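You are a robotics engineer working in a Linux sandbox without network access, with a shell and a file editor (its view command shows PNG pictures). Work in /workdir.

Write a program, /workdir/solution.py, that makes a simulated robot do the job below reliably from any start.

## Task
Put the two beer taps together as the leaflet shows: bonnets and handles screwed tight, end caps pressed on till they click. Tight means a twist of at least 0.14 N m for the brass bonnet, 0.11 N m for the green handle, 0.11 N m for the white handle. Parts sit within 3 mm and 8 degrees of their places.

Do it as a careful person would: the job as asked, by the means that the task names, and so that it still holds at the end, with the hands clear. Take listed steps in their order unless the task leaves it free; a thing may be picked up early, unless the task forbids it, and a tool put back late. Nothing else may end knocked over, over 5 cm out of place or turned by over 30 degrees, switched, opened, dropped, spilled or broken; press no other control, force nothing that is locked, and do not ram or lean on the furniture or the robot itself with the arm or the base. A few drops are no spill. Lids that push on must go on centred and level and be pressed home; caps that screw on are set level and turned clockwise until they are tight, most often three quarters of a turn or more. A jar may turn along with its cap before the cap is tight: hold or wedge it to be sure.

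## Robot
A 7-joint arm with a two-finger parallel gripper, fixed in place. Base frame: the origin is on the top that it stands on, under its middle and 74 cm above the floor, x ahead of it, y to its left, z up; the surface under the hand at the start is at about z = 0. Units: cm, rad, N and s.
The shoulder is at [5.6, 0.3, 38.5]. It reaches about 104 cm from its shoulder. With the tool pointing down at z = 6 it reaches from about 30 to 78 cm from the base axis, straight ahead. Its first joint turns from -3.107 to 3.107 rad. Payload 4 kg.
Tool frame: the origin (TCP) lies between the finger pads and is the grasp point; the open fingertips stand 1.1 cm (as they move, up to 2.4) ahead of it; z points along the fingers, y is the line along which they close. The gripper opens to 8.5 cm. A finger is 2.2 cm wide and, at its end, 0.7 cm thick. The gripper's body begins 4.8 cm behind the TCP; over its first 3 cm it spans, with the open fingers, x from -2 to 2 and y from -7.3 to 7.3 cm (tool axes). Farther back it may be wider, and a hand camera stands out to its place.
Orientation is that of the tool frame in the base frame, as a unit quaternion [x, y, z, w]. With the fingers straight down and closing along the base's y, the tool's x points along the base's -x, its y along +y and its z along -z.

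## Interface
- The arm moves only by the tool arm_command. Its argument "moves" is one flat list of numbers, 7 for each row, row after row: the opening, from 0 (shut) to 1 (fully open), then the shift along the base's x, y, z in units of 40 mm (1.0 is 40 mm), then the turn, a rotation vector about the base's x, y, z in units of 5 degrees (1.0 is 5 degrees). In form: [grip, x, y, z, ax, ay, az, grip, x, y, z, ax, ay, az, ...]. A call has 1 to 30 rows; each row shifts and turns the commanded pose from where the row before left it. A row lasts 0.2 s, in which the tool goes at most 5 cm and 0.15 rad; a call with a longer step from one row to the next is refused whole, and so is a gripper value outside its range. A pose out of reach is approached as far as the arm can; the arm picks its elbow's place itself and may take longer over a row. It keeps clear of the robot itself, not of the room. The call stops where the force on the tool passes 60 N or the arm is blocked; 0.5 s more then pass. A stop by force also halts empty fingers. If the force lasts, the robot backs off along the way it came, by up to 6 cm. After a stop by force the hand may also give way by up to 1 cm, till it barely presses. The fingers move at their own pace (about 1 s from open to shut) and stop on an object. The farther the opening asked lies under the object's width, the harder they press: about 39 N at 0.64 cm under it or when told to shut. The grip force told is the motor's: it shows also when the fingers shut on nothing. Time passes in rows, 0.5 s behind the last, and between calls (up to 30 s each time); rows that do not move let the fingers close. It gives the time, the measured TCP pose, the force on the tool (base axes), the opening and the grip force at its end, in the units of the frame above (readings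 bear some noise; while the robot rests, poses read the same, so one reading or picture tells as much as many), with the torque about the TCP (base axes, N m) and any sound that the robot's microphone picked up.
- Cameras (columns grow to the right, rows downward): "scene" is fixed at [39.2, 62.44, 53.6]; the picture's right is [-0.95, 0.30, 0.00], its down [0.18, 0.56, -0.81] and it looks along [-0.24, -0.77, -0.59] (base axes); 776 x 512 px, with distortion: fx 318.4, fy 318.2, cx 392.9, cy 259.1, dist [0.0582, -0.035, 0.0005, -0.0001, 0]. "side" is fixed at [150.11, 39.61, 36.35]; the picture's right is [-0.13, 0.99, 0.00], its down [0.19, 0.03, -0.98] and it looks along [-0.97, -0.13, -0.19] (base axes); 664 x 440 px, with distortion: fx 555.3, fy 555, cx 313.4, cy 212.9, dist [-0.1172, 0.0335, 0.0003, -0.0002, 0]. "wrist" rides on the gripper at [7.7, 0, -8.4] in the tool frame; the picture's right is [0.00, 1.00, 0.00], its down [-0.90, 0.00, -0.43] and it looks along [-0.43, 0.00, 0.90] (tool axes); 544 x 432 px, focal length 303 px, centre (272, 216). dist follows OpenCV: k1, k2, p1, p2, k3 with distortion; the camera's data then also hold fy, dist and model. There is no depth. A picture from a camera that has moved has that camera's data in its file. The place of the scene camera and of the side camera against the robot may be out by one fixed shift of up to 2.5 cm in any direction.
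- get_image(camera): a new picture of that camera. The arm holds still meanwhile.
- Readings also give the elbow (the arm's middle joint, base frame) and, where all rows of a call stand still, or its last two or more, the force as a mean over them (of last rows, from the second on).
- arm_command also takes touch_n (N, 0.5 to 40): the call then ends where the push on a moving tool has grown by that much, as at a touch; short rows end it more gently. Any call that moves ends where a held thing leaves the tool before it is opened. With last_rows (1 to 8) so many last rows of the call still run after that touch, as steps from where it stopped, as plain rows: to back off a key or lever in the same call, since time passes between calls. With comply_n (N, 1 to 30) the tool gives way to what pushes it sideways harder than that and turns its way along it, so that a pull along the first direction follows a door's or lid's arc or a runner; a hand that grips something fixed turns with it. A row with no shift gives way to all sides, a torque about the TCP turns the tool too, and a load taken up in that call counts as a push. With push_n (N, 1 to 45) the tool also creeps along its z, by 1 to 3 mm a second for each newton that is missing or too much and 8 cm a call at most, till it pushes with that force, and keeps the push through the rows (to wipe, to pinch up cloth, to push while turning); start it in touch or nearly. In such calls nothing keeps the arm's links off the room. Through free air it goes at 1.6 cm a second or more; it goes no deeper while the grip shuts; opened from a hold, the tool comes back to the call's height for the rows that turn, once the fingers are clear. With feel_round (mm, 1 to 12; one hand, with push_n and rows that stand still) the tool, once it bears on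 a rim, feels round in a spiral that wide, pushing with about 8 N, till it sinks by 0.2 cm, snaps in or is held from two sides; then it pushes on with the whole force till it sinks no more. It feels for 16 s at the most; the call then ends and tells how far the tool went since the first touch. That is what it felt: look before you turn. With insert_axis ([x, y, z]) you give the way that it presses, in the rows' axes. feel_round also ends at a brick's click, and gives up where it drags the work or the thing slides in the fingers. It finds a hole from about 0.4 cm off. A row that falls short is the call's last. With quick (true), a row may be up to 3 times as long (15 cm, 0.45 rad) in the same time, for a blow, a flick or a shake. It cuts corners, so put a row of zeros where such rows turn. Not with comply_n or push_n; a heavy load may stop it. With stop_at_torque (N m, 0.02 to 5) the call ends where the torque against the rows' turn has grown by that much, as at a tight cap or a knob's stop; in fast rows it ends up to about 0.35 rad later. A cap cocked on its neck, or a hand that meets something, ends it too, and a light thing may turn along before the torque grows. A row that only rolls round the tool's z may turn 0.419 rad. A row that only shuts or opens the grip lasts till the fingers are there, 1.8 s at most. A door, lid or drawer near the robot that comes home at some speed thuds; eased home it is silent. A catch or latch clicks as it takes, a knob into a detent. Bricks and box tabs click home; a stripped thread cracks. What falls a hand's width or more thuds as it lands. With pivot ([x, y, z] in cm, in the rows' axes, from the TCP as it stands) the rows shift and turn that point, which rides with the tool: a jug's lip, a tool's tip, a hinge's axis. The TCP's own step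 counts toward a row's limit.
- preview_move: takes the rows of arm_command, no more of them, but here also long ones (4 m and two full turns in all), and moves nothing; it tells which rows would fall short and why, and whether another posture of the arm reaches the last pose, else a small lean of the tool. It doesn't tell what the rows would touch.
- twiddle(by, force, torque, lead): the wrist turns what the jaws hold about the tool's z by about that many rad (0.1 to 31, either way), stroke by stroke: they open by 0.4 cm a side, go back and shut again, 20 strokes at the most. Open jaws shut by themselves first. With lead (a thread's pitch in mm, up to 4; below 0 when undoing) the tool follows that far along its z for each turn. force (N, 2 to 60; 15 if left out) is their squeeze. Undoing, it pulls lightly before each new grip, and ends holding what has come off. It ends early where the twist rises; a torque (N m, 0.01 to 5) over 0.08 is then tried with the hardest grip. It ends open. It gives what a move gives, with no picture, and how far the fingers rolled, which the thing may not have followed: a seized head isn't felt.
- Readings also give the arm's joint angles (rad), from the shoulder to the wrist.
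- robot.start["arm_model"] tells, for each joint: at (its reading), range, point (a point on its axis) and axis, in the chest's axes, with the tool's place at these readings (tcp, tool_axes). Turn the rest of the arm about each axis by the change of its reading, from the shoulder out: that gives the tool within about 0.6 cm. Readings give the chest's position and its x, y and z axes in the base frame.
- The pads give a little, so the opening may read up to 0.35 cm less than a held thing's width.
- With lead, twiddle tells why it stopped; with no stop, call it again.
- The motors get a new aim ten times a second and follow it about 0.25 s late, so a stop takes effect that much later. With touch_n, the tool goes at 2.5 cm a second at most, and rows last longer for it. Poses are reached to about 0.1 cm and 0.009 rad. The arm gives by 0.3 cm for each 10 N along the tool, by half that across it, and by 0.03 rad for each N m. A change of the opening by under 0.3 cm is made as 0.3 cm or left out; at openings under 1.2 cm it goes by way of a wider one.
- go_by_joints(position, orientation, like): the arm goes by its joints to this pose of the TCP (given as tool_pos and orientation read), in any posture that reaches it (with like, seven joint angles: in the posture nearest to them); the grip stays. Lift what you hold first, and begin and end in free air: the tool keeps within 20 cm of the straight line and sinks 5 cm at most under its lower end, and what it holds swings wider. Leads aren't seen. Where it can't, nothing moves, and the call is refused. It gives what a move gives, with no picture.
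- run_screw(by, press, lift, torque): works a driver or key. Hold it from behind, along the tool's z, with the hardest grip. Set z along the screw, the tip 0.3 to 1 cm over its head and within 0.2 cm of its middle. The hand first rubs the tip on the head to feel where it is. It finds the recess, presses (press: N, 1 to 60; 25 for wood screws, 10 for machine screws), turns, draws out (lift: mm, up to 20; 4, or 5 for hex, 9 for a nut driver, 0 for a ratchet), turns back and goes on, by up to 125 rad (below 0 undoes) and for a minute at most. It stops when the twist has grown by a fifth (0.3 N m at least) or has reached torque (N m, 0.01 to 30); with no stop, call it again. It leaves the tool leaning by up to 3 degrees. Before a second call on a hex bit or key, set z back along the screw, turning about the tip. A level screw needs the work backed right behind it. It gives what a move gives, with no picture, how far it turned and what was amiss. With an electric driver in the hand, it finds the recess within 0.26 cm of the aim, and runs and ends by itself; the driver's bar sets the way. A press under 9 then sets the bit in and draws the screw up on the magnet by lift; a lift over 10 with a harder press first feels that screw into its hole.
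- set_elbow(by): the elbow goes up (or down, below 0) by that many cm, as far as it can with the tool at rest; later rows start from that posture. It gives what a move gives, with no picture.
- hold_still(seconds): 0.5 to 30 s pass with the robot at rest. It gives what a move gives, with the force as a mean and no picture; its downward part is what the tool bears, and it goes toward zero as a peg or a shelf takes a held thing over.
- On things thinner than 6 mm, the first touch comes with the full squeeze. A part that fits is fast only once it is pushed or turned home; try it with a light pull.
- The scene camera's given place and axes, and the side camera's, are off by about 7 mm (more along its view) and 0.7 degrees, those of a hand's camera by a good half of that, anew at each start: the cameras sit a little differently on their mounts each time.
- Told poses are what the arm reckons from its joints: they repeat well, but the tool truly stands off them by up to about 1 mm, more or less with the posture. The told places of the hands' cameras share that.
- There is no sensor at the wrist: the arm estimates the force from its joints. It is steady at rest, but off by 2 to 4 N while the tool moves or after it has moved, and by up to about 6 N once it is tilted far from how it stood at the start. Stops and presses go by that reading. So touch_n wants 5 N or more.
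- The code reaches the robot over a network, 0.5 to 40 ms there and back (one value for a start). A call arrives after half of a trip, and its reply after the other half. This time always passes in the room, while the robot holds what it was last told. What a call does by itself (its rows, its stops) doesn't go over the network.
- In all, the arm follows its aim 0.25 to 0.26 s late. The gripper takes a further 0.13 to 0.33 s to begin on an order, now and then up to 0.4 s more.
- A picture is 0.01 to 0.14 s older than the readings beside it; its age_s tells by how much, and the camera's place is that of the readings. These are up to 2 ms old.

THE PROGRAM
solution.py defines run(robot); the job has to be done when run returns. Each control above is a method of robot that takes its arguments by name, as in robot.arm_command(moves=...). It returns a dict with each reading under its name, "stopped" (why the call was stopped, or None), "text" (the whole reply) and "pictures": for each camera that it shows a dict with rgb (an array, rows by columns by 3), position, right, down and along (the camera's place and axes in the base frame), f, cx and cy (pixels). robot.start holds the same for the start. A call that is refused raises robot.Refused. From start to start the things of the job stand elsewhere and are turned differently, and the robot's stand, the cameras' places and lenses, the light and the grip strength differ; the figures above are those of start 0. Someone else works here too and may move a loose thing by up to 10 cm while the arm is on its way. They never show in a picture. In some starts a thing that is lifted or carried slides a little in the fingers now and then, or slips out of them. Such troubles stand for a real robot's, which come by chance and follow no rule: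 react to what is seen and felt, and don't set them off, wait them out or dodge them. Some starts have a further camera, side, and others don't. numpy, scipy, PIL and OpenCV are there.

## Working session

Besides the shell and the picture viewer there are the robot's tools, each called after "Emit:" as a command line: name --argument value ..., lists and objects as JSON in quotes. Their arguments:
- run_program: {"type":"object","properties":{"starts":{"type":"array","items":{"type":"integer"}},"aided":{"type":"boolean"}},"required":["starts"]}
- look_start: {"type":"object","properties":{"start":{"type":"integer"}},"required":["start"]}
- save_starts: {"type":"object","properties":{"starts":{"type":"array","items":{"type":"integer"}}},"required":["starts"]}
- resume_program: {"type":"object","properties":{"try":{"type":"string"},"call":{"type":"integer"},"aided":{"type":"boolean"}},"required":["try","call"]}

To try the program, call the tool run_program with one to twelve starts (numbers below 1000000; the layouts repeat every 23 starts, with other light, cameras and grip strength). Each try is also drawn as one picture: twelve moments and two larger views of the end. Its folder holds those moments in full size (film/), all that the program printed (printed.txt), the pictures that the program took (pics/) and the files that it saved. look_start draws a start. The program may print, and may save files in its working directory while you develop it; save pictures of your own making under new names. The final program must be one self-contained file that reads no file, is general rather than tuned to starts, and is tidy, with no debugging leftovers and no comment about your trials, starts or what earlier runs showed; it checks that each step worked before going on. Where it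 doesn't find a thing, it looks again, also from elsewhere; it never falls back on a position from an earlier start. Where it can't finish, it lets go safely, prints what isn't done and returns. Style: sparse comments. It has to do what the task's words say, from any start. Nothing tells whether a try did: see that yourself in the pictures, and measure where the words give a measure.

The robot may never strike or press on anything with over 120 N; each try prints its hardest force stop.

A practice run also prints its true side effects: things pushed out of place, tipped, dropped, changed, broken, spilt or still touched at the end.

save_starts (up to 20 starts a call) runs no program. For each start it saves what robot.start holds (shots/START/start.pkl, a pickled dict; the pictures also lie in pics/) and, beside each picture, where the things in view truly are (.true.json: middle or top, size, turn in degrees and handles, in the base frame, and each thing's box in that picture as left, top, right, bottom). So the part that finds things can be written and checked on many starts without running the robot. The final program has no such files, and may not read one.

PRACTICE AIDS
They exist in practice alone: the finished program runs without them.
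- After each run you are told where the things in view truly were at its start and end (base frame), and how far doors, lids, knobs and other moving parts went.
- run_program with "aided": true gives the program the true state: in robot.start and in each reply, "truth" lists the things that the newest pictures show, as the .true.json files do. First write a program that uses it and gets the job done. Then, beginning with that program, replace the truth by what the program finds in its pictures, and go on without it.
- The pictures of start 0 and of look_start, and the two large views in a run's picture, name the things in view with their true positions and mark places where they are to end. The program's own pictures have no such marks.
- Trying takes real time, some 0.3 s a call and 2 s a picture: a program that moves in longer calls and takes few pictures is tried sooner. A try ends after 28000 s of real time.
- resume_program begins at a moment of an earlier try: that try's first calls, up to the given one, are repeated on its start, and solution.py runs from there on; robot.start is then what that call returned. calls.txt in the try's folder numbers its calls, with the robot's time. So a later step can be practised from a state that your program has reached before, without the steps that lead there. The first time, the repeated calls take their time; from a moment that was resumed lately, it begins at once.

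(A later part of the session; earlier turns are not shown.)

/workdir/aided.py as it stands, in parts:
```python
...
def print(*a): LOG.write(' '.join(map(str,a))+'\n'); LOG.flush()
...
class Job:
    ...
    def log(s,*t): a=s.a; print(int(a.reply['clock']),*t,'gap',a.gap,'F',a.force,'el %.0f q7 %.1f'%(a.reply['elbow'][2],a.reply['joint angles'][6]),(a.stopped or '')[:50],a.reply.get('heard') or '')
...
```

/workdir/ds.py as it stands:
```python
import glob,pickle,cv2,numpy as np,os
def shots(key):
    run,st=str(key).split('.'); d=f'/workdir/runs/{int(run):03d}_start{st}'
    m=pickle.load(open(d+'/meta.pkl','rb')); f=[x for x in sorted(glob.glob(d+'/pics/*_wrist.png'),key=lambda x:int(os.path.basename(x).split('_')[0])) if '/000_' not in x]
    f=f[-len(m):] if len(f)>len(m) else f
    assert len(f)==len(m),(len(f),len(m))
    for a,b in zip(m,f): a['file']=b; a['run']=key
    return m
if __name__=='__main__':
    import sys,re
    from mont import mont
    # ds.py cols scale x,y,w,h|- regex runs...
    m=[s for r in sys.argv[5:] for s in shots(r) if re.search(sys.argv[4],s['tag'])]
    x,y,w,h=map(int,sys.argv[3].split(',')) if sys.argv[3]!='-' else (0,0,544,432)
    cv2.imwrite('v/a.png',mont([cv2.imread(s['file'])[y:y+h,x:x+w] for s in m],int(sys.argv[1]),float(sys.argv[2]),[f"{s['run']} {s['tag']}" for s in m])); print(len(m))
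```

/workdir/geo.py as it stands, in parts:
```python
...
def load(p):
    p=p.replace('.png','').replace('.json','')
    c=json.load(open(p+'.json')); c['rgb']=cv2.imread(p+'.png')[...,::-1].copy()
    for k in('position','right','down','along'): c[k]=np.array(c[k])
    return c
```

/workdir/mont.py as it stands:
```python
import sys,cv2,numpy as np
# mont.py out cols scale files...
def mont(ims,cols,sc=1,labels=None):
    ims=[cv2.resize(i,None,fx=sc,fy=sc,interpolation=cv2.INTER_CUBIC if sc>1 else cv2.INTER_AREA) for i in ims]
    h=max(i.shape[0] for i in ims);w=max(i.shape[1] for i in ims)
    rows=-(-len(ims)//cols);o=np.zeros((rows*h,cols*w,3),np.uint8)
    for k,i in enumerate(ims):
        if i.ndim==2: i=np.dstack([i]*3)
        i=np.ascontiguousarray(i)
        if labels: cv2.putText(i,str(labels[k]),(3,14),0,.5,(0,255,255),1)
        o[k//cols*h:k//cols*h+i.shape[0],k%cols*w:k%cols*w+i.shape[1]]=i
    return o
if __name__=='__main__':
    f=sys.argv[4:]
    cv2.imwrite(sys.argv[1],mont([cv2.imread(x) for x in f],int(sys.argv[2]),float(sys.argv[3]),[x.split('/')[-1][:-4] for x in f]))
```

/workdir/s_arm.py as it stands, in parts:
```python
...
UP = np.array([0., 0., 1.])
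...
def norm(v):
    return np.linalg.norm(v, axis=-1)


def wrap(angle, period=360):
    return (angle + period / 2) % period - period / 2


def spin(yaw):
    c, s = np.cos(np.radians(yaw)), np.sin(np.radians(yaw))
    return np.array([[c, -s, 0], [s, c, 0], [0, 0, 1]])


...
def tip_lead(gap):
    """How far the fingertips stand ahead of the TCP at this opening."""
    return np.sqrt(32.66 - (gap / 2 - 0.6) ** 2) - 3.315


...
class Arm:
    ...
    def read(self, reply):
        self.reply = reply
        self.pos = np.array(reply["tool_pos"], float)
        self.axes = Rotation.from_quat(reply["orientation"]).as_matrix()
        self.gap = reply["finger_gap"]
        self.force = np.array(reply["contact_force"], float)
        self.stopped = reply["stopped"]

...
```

View /workdir/v/a.png

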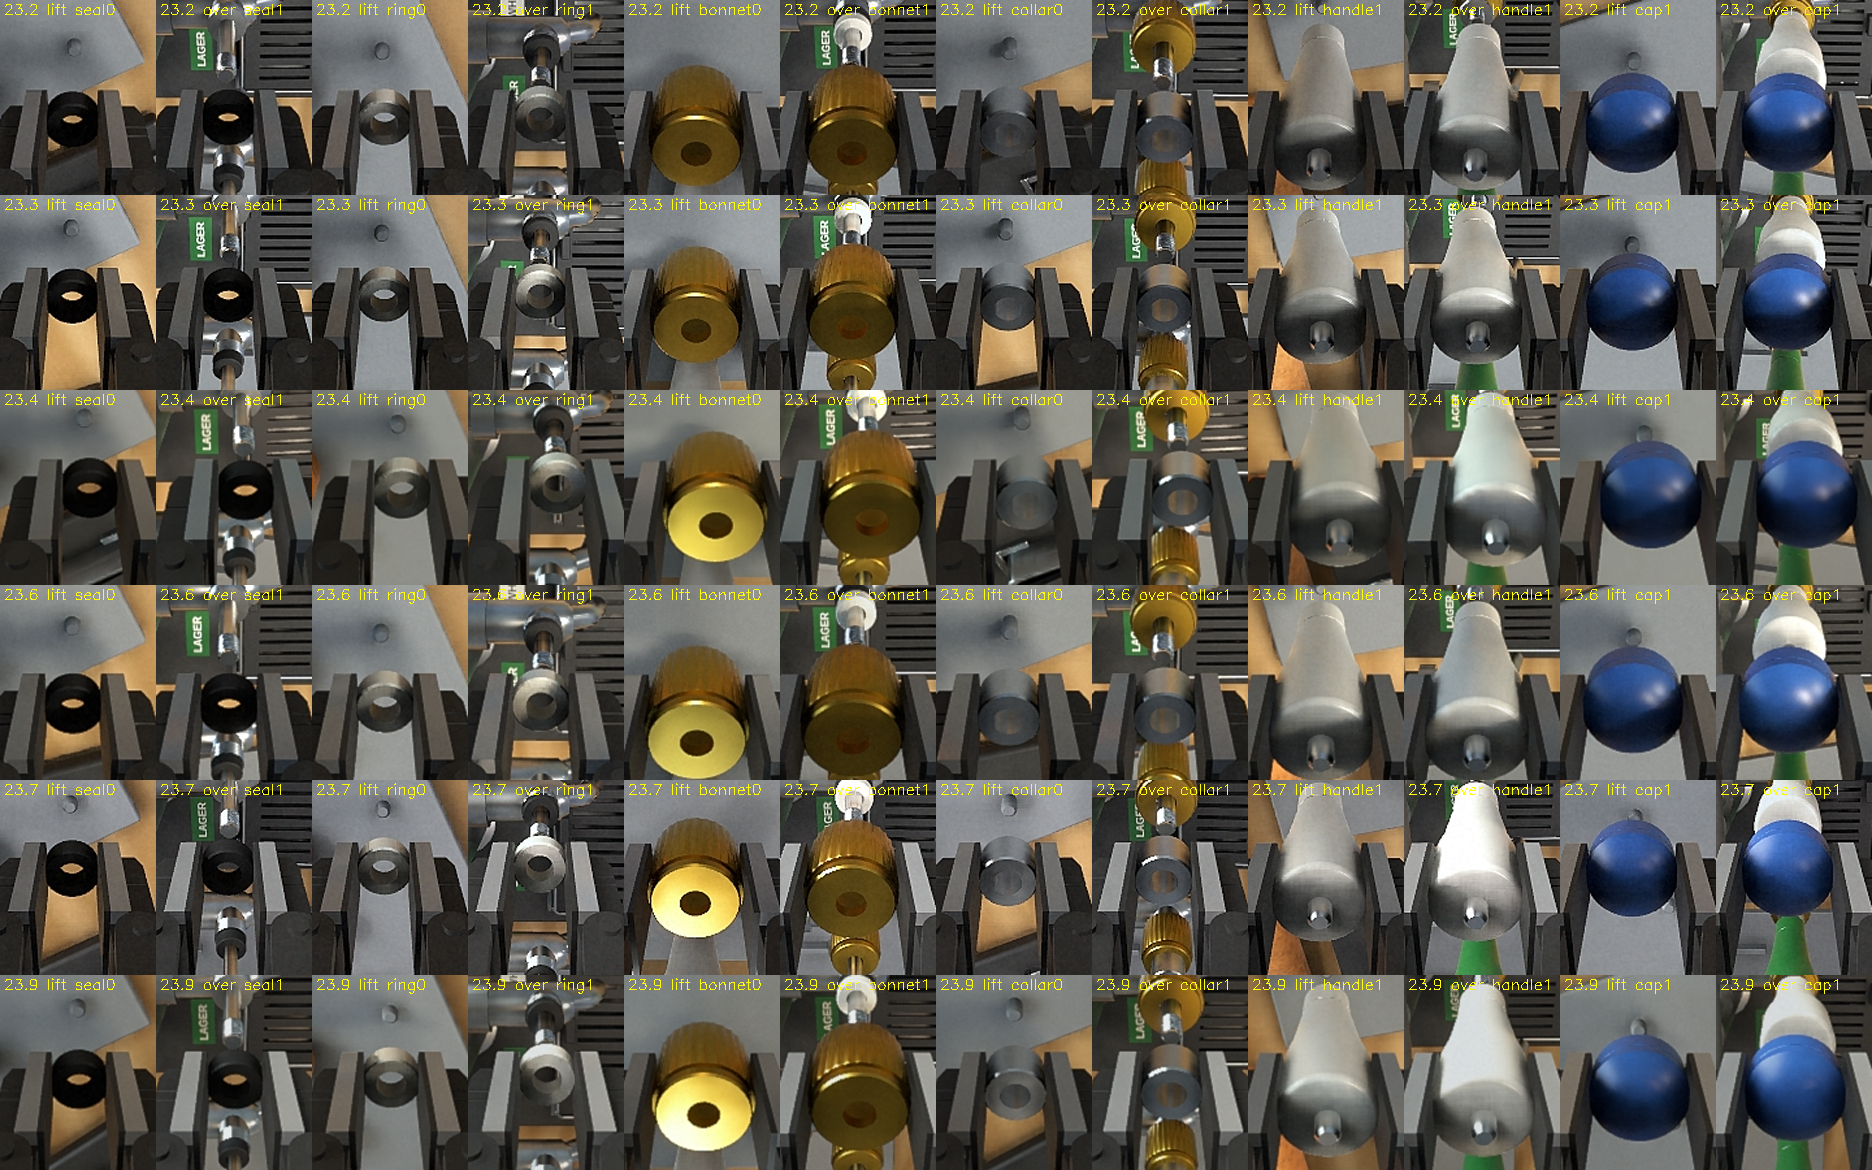

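```bash
cd /workdir && cat > s_see.py <<'E'


class Pose:
    """A place on the table: origin and turn about the vertical."""

    def __init__(self, x, y, yaw):
        self.origin, self.yaw = np.array([x, y, 0.]), yaw

    def __call__(self, *local):
        return self.origin + np.squeeze(np.array(local, float)) @ spin(self.yaw).T

    def local(self, p):
        return (p - self.origin) @ spin(self.yaw)

    def moved(self, x, y, yaw=0.):
        return Pose(*self(x, y, 0)[:2], self.yaw + yaw)


class View:
    """A hand-camera picture. `mount` is the camera's error on its mount: shift, then turn."""

    def __init__(self, picture, mount, gap):
        rgb = cv2.GaussianBlur(picture["rgb"].astype(np.float32), (0, 0), 0.7)
        self.size = np.array(rgb.shape[1::-1])
        self.focal, self.centre = picture["f"], np.array([picture["cx"], picture["cy"]]) - 0.5
        self.told_eye = np.array(picture["position"], float)
        u, _, vt = np.linalg.svd(np.stack([picture[k] for k in ("right", "down", "along")], 1))
        self.told_axes = u @ vt
        self.set_mount(mount)
        self.rgb = rgb
        self.log = np.log(rgb + 12)
        self.warmth = self.log[..., 0] - self.log[..., 2]
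        self.clear = self.finger_mask(gap)

    def set_mount(self, mount):
        self.eye = self.told_eye + self.told_axes @ mount[:3]
        self.axes = self.told_axes @ Rotation.from_rotvec(mount[3:], degrees=True).as_matrix()

    def finger_mask(self, gap):
        mask = np.ones(self.size[::-1], np.float32)
        outline = np.array([[-0.1, 1.6, 0.5], [1.3, 1.6, 0.5], [1.9, 1.9, -3.2], [7.5, 2.2, -4.6],
                            [7.5, -2, -4.8], [-0.1, -2, -4.8], [-0.1, -1.6, 0.5]])
        for side in (-1, 1):
            x, z = outline[:, 1] - 7.7, outline[:, 2] + tip_lead(gap) + 8.4
            rays = np.stack([side * (gap / 2 + outline[:, 0]), -0.904 * x - 0.427 * z], 1)
            uv = rays / (0.904 * z - 0.427 * x)[:, None] * self.focal + self.centre
            cv2.fillPoly(mask, [uv.round().astype(np.int32)], 0)
        mask = cv2.erode(mask, np.ones((11, 11)))
        mask[:3] = mask[-3:] = mask[:, :3] = mask[:, -3:] = 0
        return mask

    def project(self, points):
        d = (points - self.eye) @ self.axes
        return d[..., :2] / np.maximum(d[..., 2:], 0.1) * self.focal + self.centre

    def on_plane(self, uv, z):
        ray = np.append((np.array(uv) - self.centre) / self.focal, 1) @ self.axes.T
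        return self.eye + ray * (z - self.eye[2]) / ray[2]

    @staticmethod
    def sample(image, uv):
        flat = uv.reshape(-1, 2).astype(np.float32)
        rows = np.resize(flat, (len(flat) // 1000 + 1, 1000, 2))
        values = cv2.remap(image, rows, None, cv2.INTER_LINEAR)
        return values.reshape(-1, *image.shape[2:])[:len(flat)].reshape(*uv.shape[:-1], *image.shape[2:])
E
cat > dev.py <<'E'
import numpy as np,cv2,time
from ds import shots
from mont import mont
exec(open('s_arm.py').read()+open('s_see.py').read())
np.set_printoptions(precision=2,suppress=True,linewidth=200)
def view(s,mount=np.zeros(6)):
    c=dict(s['cam']); c['rgb']=cv2.imread(s['file'])[...,::-1]; v=View(c,mount,s['gap']); v.s=s; return v
def bgr(v): return np.ascontiguousarray(v.rgb[...,::-1].astype(np.uint8))
def tru(s,name,near=None):
    c=[t for t in s['truth'] if t['name']==name]
    if not c: return None
    return min(c,key=lambda t:norm(np.array(t['centre'])-near)) if near is not None else c[0]
RUNS=['22.1']+[f'23.{i}' for i in range(2,10)]
E
cat > t1.py <<'E'
from dev import *
X,Y=np.meshgrid(np.arange(10,95,.25),np.arange(55,-35,-.25)); G=np.stack([X,Y,X*0+1],-1); ims=[]
for r in RUNS[1:]:
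    vs=[view(s) for s in shots(r) if s['tag']=='survey']; acc=0;W=1e-6;acw=0
    for v in vs:
        uv=v.project(G); w=v.sample(v.clear,uv)*((v.eye[2])/norm(G-v.eye))**12; acc=acc+v.sample(v.rgb,uv)*w[...,None]; acw=acw+v.sample(v.warmth,uv)*w; W=W+w
    ims+=[(acc/W[...,None])[...,::-1].astype(np.uint8),np.clip(acw/W*150+100,0,255).astype(np.uint8)]
m=shots('23.2')
for s in (m[0],m[9],m[18],m[20]):
    v=view(s); o=bgr(v); o[v.clear==0,2]=200; ims.append(cv2.resize(o,(340,270)))
cv2.imwrite('v/a.png',mont(ims,6,.9))
E
python t1.py
```

```text
(no output)
```

View /workdir/v/a.png

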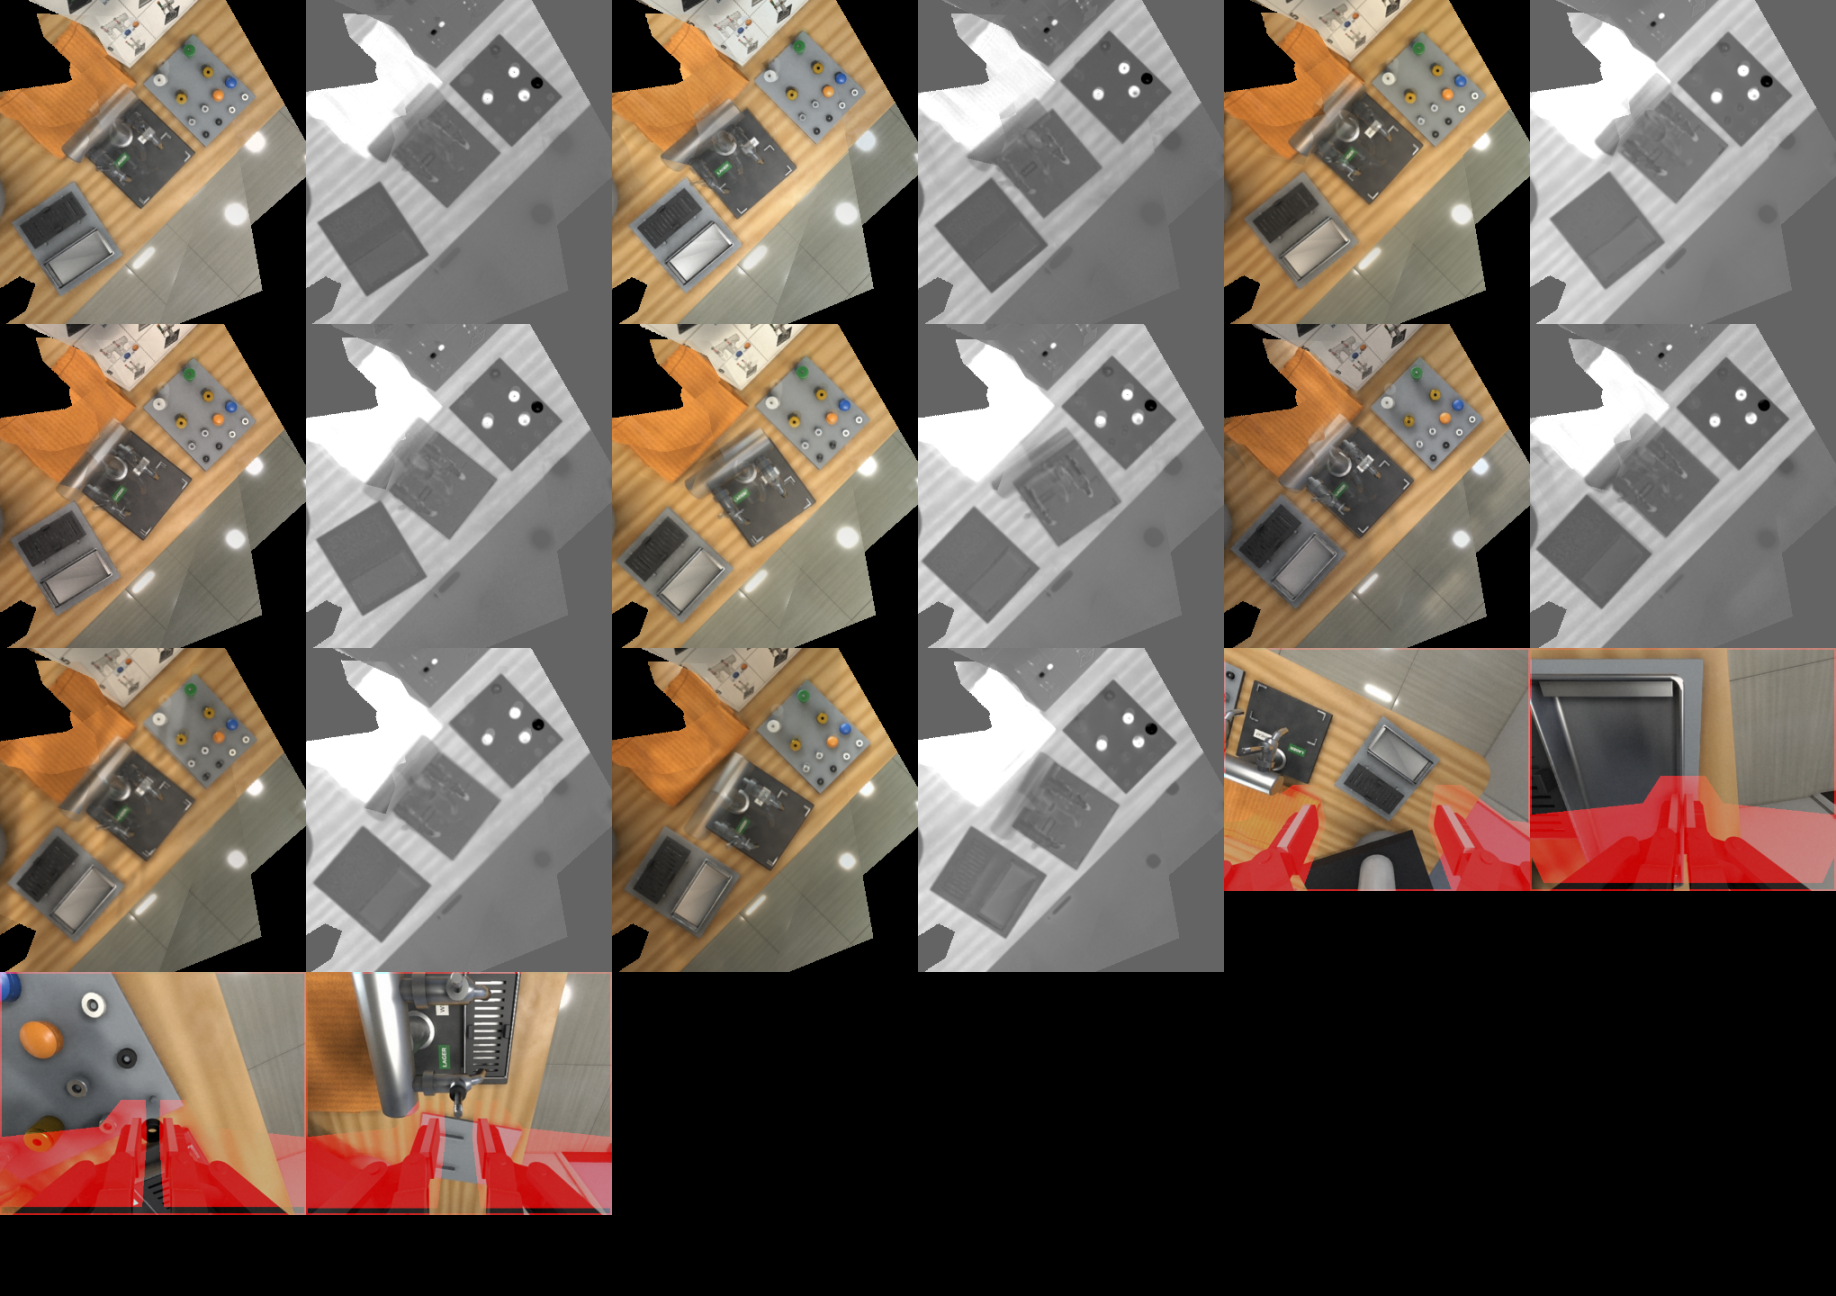

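```bash
cd /workdir && python - <<'E'
s=open('s_see.py').read()
s=s.replace("""        outline = np.array([[-0.1, 1.6, 0.5], [1.3, 1.6, 0.5], [1.9, 1.9, -3.2], [7.5, 2.2, -4.6],
                            [7.5, -2, -4.8], [-0.1, -2, -4.8], [-0.1, -1.6, 0.5]])""","""        outline = np.array([[-0.1, 1.3, 0.3], [1.2, 1.3, 0.3], [2.2, 1.4, -3.2], [7.5, 1.0, -5.6],
                            [7.5, -3, -7.0], [-0.1, -3, -7.0], [-0.1, -1.3, 0.3]])""")
s=s.replace("""        self.warmth = self.log[..., 0] - self.log[..., 2]
""","")
s+='''

def tint(log_rgb):
    """Brightness, warmth and greenness of log colours."""
    return log_rgb @ np.float32([[0.2, 1, -0.7], [0.2, 0, 1.4], [0.2, -1, -0.7]])


def paint(rgb):
    return tint(np.log(np.float32(rgb) + 12))


WOOD, SLATE, GREY, WHITE = (190, 145, 90), (70, 68, 64), (135, 137, 135), (225, 225, 215)
BLACK, BRASS, GREEN, ORANGE, BLUE = (42, 42, 40), (170, 135, 40), (55, 130, 65), (235, 150, 75), (65, 105, 190)

# A flat base: size, height, colour, and the marks (x, y, z, width, depth, colour) that tell its turn.
Plate = namedtuple("Plate", "name size top colour marks")
TOWER = Plate("tap tower", (22., 22.), 1.2, SLATE,
              [(-5, 2.4, 1.2, 4.4, 1.8, GREEN), (5, 2.4, 1.2, 4.4, 1.8, WHITE), (0, 7.5, 16, 15, 3, GREY)])
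PARTS_BOARD = Plate("parts board", (20., 25.), 1., GREY,
                    [(7.5, -4.5, 2, 2, 2, BLUE), (2.5, -4.5, 2, 2, 2, ORANGE), (-5, 2, 3, 2.4, 2.4, BRASS),
                     (5, 2, 3, 2.4, 2.4, BRASS), (5, 9, 7, 2, 2, GREEN)])
TRAY_BOARD = Plate("drip tray board", (21., 25.), 1., GREY, [(0, 5.95, 2.6, 16, 7, BLACK)])
PLATES = (TOWER, PARTS_BOARD, TRAY_BOARD)


def tints_at(views, points):
    """Each view's tint at the points, and a weight that favours the view from straight above."""
    tints, weights = [], []
    for view in views:
        uv = view.project(points)
        tints.append(tint(view.sample(view.log, uv)))
        weights.append(view.sample(view.clear, uv) * (view.eye[2] / norm(points - view.eye)) ** 12)
    return np.array(tints), np.array(weights)


def blend(views, points):
    tints, weights = tints_at(views, points)
    return ((tints * weights[..., None]).sum(0) / (weights.sum(0)[..., None] + 1e-9)).astype(np.float32)


def find_plate(views, plate, cell=0.5):
    """Match a drawing of the plate against a top-down mosaic of the table; returns (pose, likeness)."""
    span = np.arange(-56, 56, cell)
    x, y = np.meshgrid(span, span)
    middle = np.array([50., 10., 0.])
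    mosaic = blend(views, middle + np.stack([x, y, np.ones_like(x)], -1))
    mosaic[~mosaic.any(-1)] = paint(GREY)
    mosaic[..., 1] = np.minimum(mosaic[..., 1], np.median(mosaic[..., 1]) + 0.6)
    half = np.array(plate.size) / 2
    x, y = np.meshgrid(*(np.arange(-h - 1.5 + cell / 2, h + 1.5, cell) for h in half))
    drawing = np.tile(paint(WOOD), (*x.shape, 1))
    for cx, cy, z, width, depth, colour in [(0, 0, 0, *plate.size, plate.colour)] + plate.marks:
        if z < 10:
            drawing[(abs(x - cx) < width / 2) & (abs(y - cy) < depth / 2)] = paint(colour)
    best = (-1, None)
    for yaw in range(0, 360, 3):
        turn = cv2.getRotationMatrix2D((len(span) / 2,) * 2, yaw, 1)
        turned = cv2.warpAffine(mosaic, turn, (len(span),) * 2, borderMode=cv2.BORDER_REPLICATE)
        _, likeness, _, corner = cv2.minMaxLoc(cv2.matchTemplate(turned, drawing, cv2.TM_CCOEFF_NORMED))
        if likeness > best[0]:
            offset = span[0] + (np.array(corner) + (np.array(x.shape[::-1]) - 1) / 2) * cell
            best = (likeness, Pose(*middle[:2], yaw).moved(*offset))

    def marks_agree(pose):
        total = 0
        ground = blend(views, pose(np.random.default_rng(0).uniform(-1, 1, (200, 3)) * [*half, 0] + UP))
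        for cx, cy, z, width, depth, colour in plate.marks:
            patch = np.array([[cx + width * i, cy + depth * j, z] for i in (-.3, 0, .3) for j in (-.25, .25)])
            wanted = paint(colour) - paint(plate.colour)
            tints, weights = tints_at(views, pose(patch))
            seen = np.clip((tints - np.median(ground, 0)) @ wanted / (wanted @ wanted), 0, 1) * (weights > 0)
            total += seen.mean(1).max()
        return total

    turns = (0, 90, 180, 270) if half[0] == half[1] else (0, 180)
    return max((best[1].moved(0, 0, t) for t in turns), key=marks_agree), best[0]


def plate_outline(plate, pose, eye):
    """Points, tangents and outward normals of the plate's outline against the table, seen from eye."""
    normals = np.repeat([[1., 0, 0], [0, 1, 0], [-1, 0, 0], [0, -1, 0]], 24, 0)
    along = np.cross(UP, normals)
    local = (normals / 2 + along * np.tile(np.linspace(-.46, .46, 24), 4)[:, None]) * [*plate.size, 0]
    local[:, 2] = np.where(((pose.local(eye) - local) * normals).sum(1) < 0, plate.top, 0)
    return local, along, normals


def find_rim(view, plate, pose, reach):
    """Where the outline really lies in the picture: local points, their pixels and outward pixel normals."""
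    local, along, outward = plate_outline(plate, pose, view.eye)
    uv = view.project(pose(local))
    tangent = view.project(pose(local + 0.1 * along)) - uv
    tangent /= norm(tangent)[:, None] + 1e-9
    normal = tangent[:, ::-1] * [1, -1]
    normal *= np.sign(((view.project(pose(local + 0.1 * outward)) - uv) * normal).sum(1))[:, None]
    steps = np.arange(-reach - 4, reach + 4.1, 0.5)
    line = uv[:, None] + steps[:, None] * normal[:, None]
    rgb = sum(view.sample(view.rgb, line + k * tangent[:, None]) for k in (-2, 0, 2)) / 3
    red = rgb[..., 0] - rgb[..., 2]
    slope = red[:, 2:] - red[:, :-2]
    peak = slope[:, 7:-7].argmax(1) + 7
    row = np.arange(len(uv))
    a, b, c = (slope[row, peak + k] for k in (-1, 0, 1))
    offset = steps[peak + 1] + 0.25 * (a - c) / np.minimum(a - 2 * b + c, -1e-6)
    warmth = np.log((rgb[..., 0] + 12) / (rgb[..., 2] + 12))
    good = (b >= a) & (b >= c) & (b > 4) & (warmth[row, peak + 8] - warmth[row, peak - 6] > 0.22)
    good &= (view.sample(view.clear, line).min(1) > 0.5) & (norm(pose(local) - view.eye) < 75)
    return local[good], (uv + normal * offset[:, None])[good], normal[good]


def fit_plates(views, poses, mount, free_mount, reaches=(10, 6, 3, 2)):
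    """Fit the plates' poses (and the camera mount) to their outlines; also returns each one's point count."""
    names = list(poses)
    plates = {plate.name: plate for plate in PLATES}
    x = np.array([0., *mount, *(v for n in names for v in (*poses[n].origin[:2], poses[n].yaw))])
    start = x.copy()
    spread = np.array([1.] + ([1., 1, 1, 1, 1, 1] if free_mount else [1e-4] * 6) + [3., 3, 6] * len(names))

    def unpack(x):
        for view in views:
            view.set_mount(x[1:7])
        return {name: Pose(*x[7 + 3 * i:10 + 3 * i]) for i, name in enumerate(names)}

    def misses(x):
        now = unpack(x)
        return [((uv - view.project(now[name](local).reshape(-1, 3))) * normal).sum(1) - x[0]
                for view, name, local, uv, normal in rims]

    for reach in reaches:
        now = unpack(x)
        rims = [(view, name, *find_rim(view, plates[name], now[name], reach)) for view in views for name in names]
        x = least_squares(lambda x: np.concatenate([*misses(x), (x - start) / spread]), x, x_scale=spread,
                          loss="cauchy", f_scale=max(0.4, reach / 5)).x
    support = dict.fromkeys(names, 0)
    for rim, miss in zip(rims, misses(x)):
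        support[rim[1]] += int((abs(miss) < 1).sum())
    fit_plates.dbg = (x[0], np.median(abs(np.concatenate(misses(x)))))
    return unpack(x), x[1:7], support
'''
open('s_see.py','w').write(s)
E
cat > t2.py <<'E'
from dev import *
import re,pickle
out={}
for r in RUNS:
    m=shots(r); vs=[view(s) for s in m if s['tag']=='survey']; t=time.time(); poses={}; txt=''
    for p,n in zip(PLATES,('tap tower','tap parts board','drip tray board')):
        poses[p.name],l=find_plate(vs,p); tt=[x for s in m[:7] if (x:=tru(s,n))][0]
        txt+='%.2f %s %d | '%(l,(poses[p.name].origin-tt['centre'])[:2].round(1),wrap(poses[p.name].yaw-tt['yaw']))
    t1=time.time()-t; vs=[view(s) for s in m if s['tag'] in('survey','calib')]
    poses,mount,sup=fit_plates(vs,poses,np.zeros(6),True); print(r,txt,'%.1f %.1f'%(t1,time.time()-t))
    d='runs/%03d_start%s/'%(int(r.split('.')[0]),r.split('.')[1]); L=open(d+('log.txt' if r!='22.1' else 'printed.txt')).read()
    st=[np.array(x.split(),float) for x in re.findall(r'stem \[([^]]*)\]',L)]; T=poses['tap tower']
    print('    ',mount,list(sup.values()),np.round(fit_plates.dbg,2),T.local(st[0])[:2],T.local(st[1])[:2],np.array([poses['parts board'].local(np.array(tru(m[2],n)['centre']))[:2] for n in('blue end cap','white handle') if tru(m[2],n)]).ravel())
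    out[r]=({k:(*v.origin[:2],v.yaw) for k,v in poses.items()},mount,st)
pickle.dump(out,open('cal.pkl','wb'))
E
python t2.py
```

```text
22.1 0.80 [ 0.2 -0.1] 0 | 0.60 [0.2 0.1] 0 | 0.86 [-0.3 -0.5] 0 |  1.9 2.3
     [-0.08  0.3   0.84  0.56 -0.26  0.02] [428, 282, 319] [-0.56  0.25] [-5.02 -0.49] [ 4.98 -0.54] [ 7.5  -4.53 -4.95  9.03]
23.2 0.82 [-0.6 -0.1] -1 | 0.81 [-0.2 -0.2] 0 | 0.88 [-0.4 -0.1] -1 |  1.9 2.2
     [ 0.11 -0.37 -0.22  0.05 -0.17 -0.17] [454, 362, 309] [-0.69  0.21] [-5.   -0.47] [ 5.02 -0.49] [ 7.52 -4.48 -4.91  8.97]
23.3 0.79 [-0.1 -0.1] 1 | 0.80 [-0.4 -0. ] -1 | 0.87 [-0.3  0.1] -1 |  1.9 2.2
     [ 0.04  0.25 -0.65  0.28  0.02 -0.37] [430, 351, 366] [-0.33  0.22] [-4.92 -0.6 ] [ 5.05 -0.65] [ 7.41 -4.84 -4.99  8.77]
23.4 0.77 [ 0.9 -0.3] 0 | 0.79 [0.8 0.1] 0 | 0.87 [ 0.5 -0.4] 1 |  1.9 2.2
     [-0.47  0.22  0.68 -0.5   0.1  -0.04] [429, 351, 330] [-0.47  0.22] [-4.96 -0.46] [ 5.03 -0.45] [ 7.47 -4.4  -4.97  9.05]
23.5 0.80 [-0.5 -0.4] -1 | 0.80 [-0.1 -0.2] 0 | 0.88 [-0.5 -0. ] 1 |  1.9 2.2
     [ 0.03 -0.34  0.09  0.26 -0.03 -0.43] [446, 354, 308] [-0.43  0.18] [-4.9  -0.37] [ 5.08 -0.44] [ 7.56 -4.38 -4.91  9.17]
23.6 0.79 [-0.3 -0.3] 0 | 0.79 [0.1 0.1] 0 | 0.86 [-0.2  0.1] 2 |  1.9 2.2
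     [ 0.1  -0.2   0.78  0.17 -0.03 -0.04] [425, 318, 312] [-0.51  0.22] [-4.95 -0.46] [ 5.01 -0.46] [ 7.43 -4.48 -4.97  9.  ]
23.7 0.77 [ 0.2 -0.5] 1 | 0.83 [ 0.6 -0.2] 0 | 0.87 [ 0.7 -0.7] 1 |  1.9 2.2
     [ 0.27  0.57 -0.22  0.03 -0.64  0.14] [442, 341, 341] [-0.45  0.18] [-4.9  -0.43] [ 5.08 -0.44] [ 7.59 -4.45 -4.9   9.09]
23.8 0.80 [0.3 0.7] 0 | 0.78 [-0.1  1. ] -2 | 0.87 [0.5 0.4] -1 |  1.9 2.2
     [-0.04 -0.04  0.91 -0.12  0.69 -0.26] [419, 326, 318] [-0.57  0.27] [-5.09 -0.41] [ 4.93 -0.48] [ 7.31 -4.65 -5.19  8.9 ]
23.9 0.78 [ 0.3 -0.1] 1 | 0.82 [0.2 0.1] 0 | 0.85 [0.2 0.1] 0 |  1.9 2.2
     [-0.18  0.23  0.48  0.35  0.11 -0.1 ] [429, 345, 328] [-0.41  0.2 ] [-5.06 -0.48] [ 4.96 -0.52] [ 7.36 -4.51 -5.1   9.05]
```

```bash
cd /workdir && python - <<'E'
s=open('s_see.py').read()
s=s.replace("""        self.clear = self.finger_mask(gap)
""","""        self.clear = self.finger_mask(gap)
        gx, gy = (cv2.Sobel(self.log, cv2.CV_32F, i, 1 - i, scale=1 / 8) for i in (1, 0))
        xx, yy, xy = (gx * gx).mean(-1), (gy * gy).mean(-1), (gx * gy).mean(-1)
        strength = np.log1p(np.sqrt(xx + yy) / 0.03) / (xx + yy + 1e-4)
        self.edges = np.dstack([(xx - yy) * strength, 2 * xy * strength])
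""")
s=s.replace("""    @staticmethod
    def sample(""","""    def edge_match(self, points, tangents):
        \"\"\"How well the picture's edges follow these 3D curve points.\"\"\"
        uv = self.project(points)
        du, dv = np.moveaxis(self.project(points + 0.05 * tangents) - uv, -1, 0)
        edges = self.sample(self.edges, uv)
        return (edges[..., 0] * (dv * dv - du * du) - edges[..., 1] * 2 * du * dv) / (du * du + dv * dv + 1e-9)

    @staticmethod
    def sample(""")
open('s_see.py','w').write(s)
E
cat > s_part.py <<'E'


# A turned part: (radius, height) profile and the radii of the holes in its lower and upper face.
Shape = namedtuple("Shape", "profile holes")
RING = Shape([(0.89, 0), (0.89, 0.8)], (0.43, 0.43))
COLLAR = Shape([(0.95, 0), (0.95, 1.4)], (0.43, 0.43))
BONNET = Shape([(1.5, 0), (1.5, 2.3), (1.4, 2.8)], (0.95, 0.45))
HANDLE = Shape([(0.75, 0), (0.8, 1.2), (1.05, 3.5), (1.4, 5.8), (1.45, 7.2), (1.33, 7.5), (0.34, 7.5), (0.34, 8.2)],
               (0.4, 0))
CAP = Shape([(1.5, 0), (1.5, 0.6), (1.39, 1.08), (1.06, 1.48), (0.57, 1.75), (0.05, 1.85)], (0.4, 0))


def shape_outline(shape, foot, axis, eye, spacing=0.15):
    """Points and tangents of the edges that the part shows to the eye."""
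    profile = np.array(shape.profile, float)
    height = (eye - foot) @ axis
    towards = eye - foot - height * axis + 1e-6
    distance = norm(towards)
    frame = np.array([towards / distance, np.cross(axis, towards / distance), axis])
    faces = np.diff(profile, axis=0)[:, ::-1] * [1, -1]
    faces = np.vstack([[0, -1], faces / norm(faces)[:, None], [0, 1]])
    points, tangents = [], []

    def circle(radius, z, keep):
        angle = np.linspace(0, 2 * np.pi, int(2 * np.pi * radius / spacing) + 1, endpoint=False)
        c, s = np.cos(angle), np.sin(angle)
        shown = keep(lambda n: n[0] * (distance * c - radius) + n[1] * (height - z) > 0)
        points.append(np.stack([radius * c, radius * s, z + 0 * c], 1)[shown])
        tangents.append(np.stack([-s, c, 0 * c], 1)[shown])

    for (radius, z), below, above in zip(profile, faces, faces[1:]):
        sharp = below @ above < 0.75
        circle(radius, z, lambda seen: (seen(below) | seen(above)) & (sharp | (seen(below) != seen(above))))
    for radius, z, face in zip(shape.holes, profile[[0, -1], 1], faces[[0, -1]]):
        if radius:
            circle(radius, z, lambda seen: seen(face))
    for start, end, face in zip(profile, profile[1:], faces[1:]):
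        c = (start[0] * face[0] - face[1] * (height - start[1])) / (distance * face[0] + 1e-9)
        for s in np.sqrt(max(0, 1 - c * c)) * np.array([-1, 1]) if abs(c) < 1 else ():
            a, b = (np.array([r * c, r * s, z]) for r, z in (start, end))
            n = int(norm(b - a) * abs(s) * distance / norm(eye - foot) / spacing) + 1
            points.append(a + (b - a) * (np.arange(n)[:, None] + 0.5) / n)
            tangents.append(np.tile((b - a) / norm(b - a), (n, 1)))
    points, tangents = np.vstack(points), np.vstack(tangents)
    sight = np.array([distance, 0, height]) - points
    probe = points[:, None] + (sight / norm(sight)[:, None])[:, None] * np.linspace(0.3, 7, 16)[:, None]
    inside = norm(probe[..., :2]) < np.interp(probe[..., 2], profile[:, 1], profile[:, 0], 0, 0) - 0.06
    shown = ~inside.any(1)
    return foot + points[shown] @ frame, tangents[shown] @ frame


def grid_search(score, spans, steps, rounds=2):
    """The offsets within +-spans that score best, refined around the best; also returns that score."""
    best, steps, spans = np.zeros(len(spans)), np.array(steps, float), np.array(spans, float)
    for _ in range(rounds + 1):
        axes = [np.arange(-round(span / step), round(span / step) + 1) * step for span, step in zip(spans, steps)]
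        trials = best + np.stack(np.meshgrid(*axes), -1).reshape(-1, len(spans))
        scores = np.concatenate([score(trials[i:i + 2000]) for i in range(0, len(trials), 2000)])
        best, spans, steps = trials[scores.argmax()], np.minimum(steps, spans), steps / 3
    return best, scores.max()


def fit_shape(views, shape, foot, axis, directions, spans, step=0.1, masked=True):
    """Slide the part's outline along the directions until it fits; returns its foot and the fit's strength."""
    outlines = [shape_outline(shape, foot, axis, view.eye) for view in views]

    def score(trials):
        total = 0
        for view, (points, tangents) in zip(views, outlines):
            moved = points + (trials @ directions)[:, None]
            match = view.edge_match(moved, tangents)
            total += (match * view.sample(view.clear, view.project(moved)) if masked else match).mean(1)
        return total / len(views)

    offsets, strength = grid_search(score, spans, [step] * len(spans))
    return foot + offsets @ directions, strength
E
sed -i "s/open('s_see.py').read())/open('s_see.py').read()+open('s_part.py').read())/" dev.py
cat >> dev.py <<'E'
import pickle,re
CAL=pickle.load(open('cal.pkl','rb'))
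SH={'seal':RING,'ring':RING,'collar':COLLAR,'bonnet':BONNET,'handle':HANDLE,'cap':CAP}
NAMES={'seal':['rubber seal']*2,'ring':['friction ring']*2,'bonnet':['brass bonnet']*2,'collar':['steel collar']*2,'handle':['green handle','white handle'],'cap':['orange end cap','blue end cap']}
SLOTS={'seal':[(-7.5,-10),(-2.5,-10)],'ring':[(2.5,-10),(7.5,-10)],'bonnet':[(-5,2),(5,2)],'collar':[(-7.5,-4.5),(-2.5,-4.5)],'handle':[(5,9),(-5,9)],'cap':[(2.5,-4.5),(7.5,-4.5)]}
def overlay(v,P,half=50,sc=3,txt=''):
    uv=v.project(P); c=((uv.min(0)+uv.max(0))/2).round().astype(int)
    o=cv2.resize(cv2.getRectSubPix(cv2.imread(v.s['file']),(2*half+1,)*2,(float(c[0]),float(c[1]))),None,fx=sc,fy=sc,interpolation=cv2.INTER_CUBIC)
    for p in (uv-c+half+.5)*sc-.5: cv2.circle(o,tuple(p.round().astype(int)),1,(0,0,255),-1)
    cv2.putText(o,txt,(2,12),0,.45,(0,255,255)); return o
E
cat > t3.py <<'E'
from dev import *
ims=[]
for r in RUNS:
    m=shots(r); B=Pose(*CAL[r][0]['parts board']); mount=CAL[r][1]; E=[];S=[]
    for s in m:
        g=re.match(r'(pre|over) (\w+)(\d)',s['tag'])
        if not g: continue
        kind,i=g[2],int(g[3]); v=view(s,mount); sh=SH[kind]
        if g[1]=='pre':
            P=B(*SLOTS[kind][i],1); f,sc=fit_shape([v],sh,P,UP,np.eye(3)[:2],[.8,.8]); t=tru(s,NAMES[kind][i],P)
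            E.append((f-t['centre'])[:2]@s['axes'][:2,:2]); S.append(sc)
        else:
            t=tru(s,NAMES[kind][i],s['pos']); P=np.array(t['centre'])-UP*sh.profile[-1][1]/2; f,sc=fit_shape([v],sh,P,UP,np.eye(3),[.2,.2,.2],masked=False)
        if r in('23.3','23.7') and i==(r=='23.7'): ims.append(overlay(v,shape_outline(sh,f,UP,v.eye)[0],*((75,2) if kind=='handle' or g[1]=='over' and kind in('cap','bonnet') else (37,4)),txt='%s %.2f'%(s['tag'],sc)))
    E=np.array(E); print(r,'x',E[:,0],'y %.2f'%E[:,1].mean(),'\n     s',np.array(S))
cv2.imwrite('v/a.png',mont(ims,6))
E
python t3.py
```

```text
22.1 x [-0.05  0.02 -0.03 -0.03 -0.03  0.    0.05 -0.07 -0.02  0.1  -0.15 -0.14] y 0.00 
     s [2.01 2.06 1.86 1.95 1.56 1.49 1.24 1.18 1.23 0.69 1.35 1.43]
23.2 x [-0.01 -0.1  -0.05  0.01  0.05 -0.05 -0.   -0.02  0.01  0.05 -0.15 -0.22] y 0.06 
     s [2.06 2.06 2.1  2.13 1.52 1.57 1.4  1.31 1.29 0.84 1.55 1.47]
23.3 x [-0.   -0.06  0.   -0.   -0.18 -0.09 -0.1  -0.07 -0.15 -0.04 -0.43 -0.3 ] y -0.09 
     s [2.19 2.25 2.08 2.14 1.75 1.52 1.41 1.43 1.21 0.67 1.38 1.57]
23.4 x [ 0.05 -0.02  0.02  0.06  0.13  0.08  0.07  0.01  0.06  0.1  -0.14 -0.18] y 0.10 
     s [2.   2.01 2.03 2.1  1.51 1.51 1.28 1.21 1.25 0.7  1.43 1.43]
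23.5 x [-0.04 -0.13 -0.07 -0.01  0.01 -0.02  0.02 -0.08 -0.02 -0.04 -0.21 -0.3 ] y 0.14 
     s [2.31 2.24 2.05 2.16 1.68 1.71 1.42 1.45 1.34 0.77 1.46 1.4 ]
23.6 x [ 0.05 -0.03  0.04  0.04  0.13  0.13  0.05 -0.05  0.08  0.06 -0.09 -0.1 ] y 0.12 
     s [2.02 2.05 2.02 2.03 1.53 1.5  1.35 1.29 1.19 0.72 1.4  1.42]
23.7 x [-0.01 -0.17 -0.22 -0.16  0.01  0.03  0.05 -0.08 -0.09 -0.09 -0.48 -0.28] y 0.08 
     s [2.27 2.19 2.07 2.18 1.62 1.54 1.22 1.25 1.32 0.95 1.44 1.45]
23.8 x [ 0.01  0.06  0.01  0.01  0.01 -0.08  0.08  0.05  0.06  0.18 -0.09 -0.05] y -0.05 
     s [1.73 1.66 1.81 1.86 1.44 1.38 1.06 1.19 1.27 0.8  1.4  1.43]
23.9 x [-0.04 -0.06 -0.02 -0.03 -0.08 -0.1   0.05 -0.03 -0.01  0.04 -0.14 -0.21] y -0.03 
     s [2.02 1.98 1.98 2.03 1.69 1.67 1.16 1.25 1.24 1.   1.35 1.32]
```

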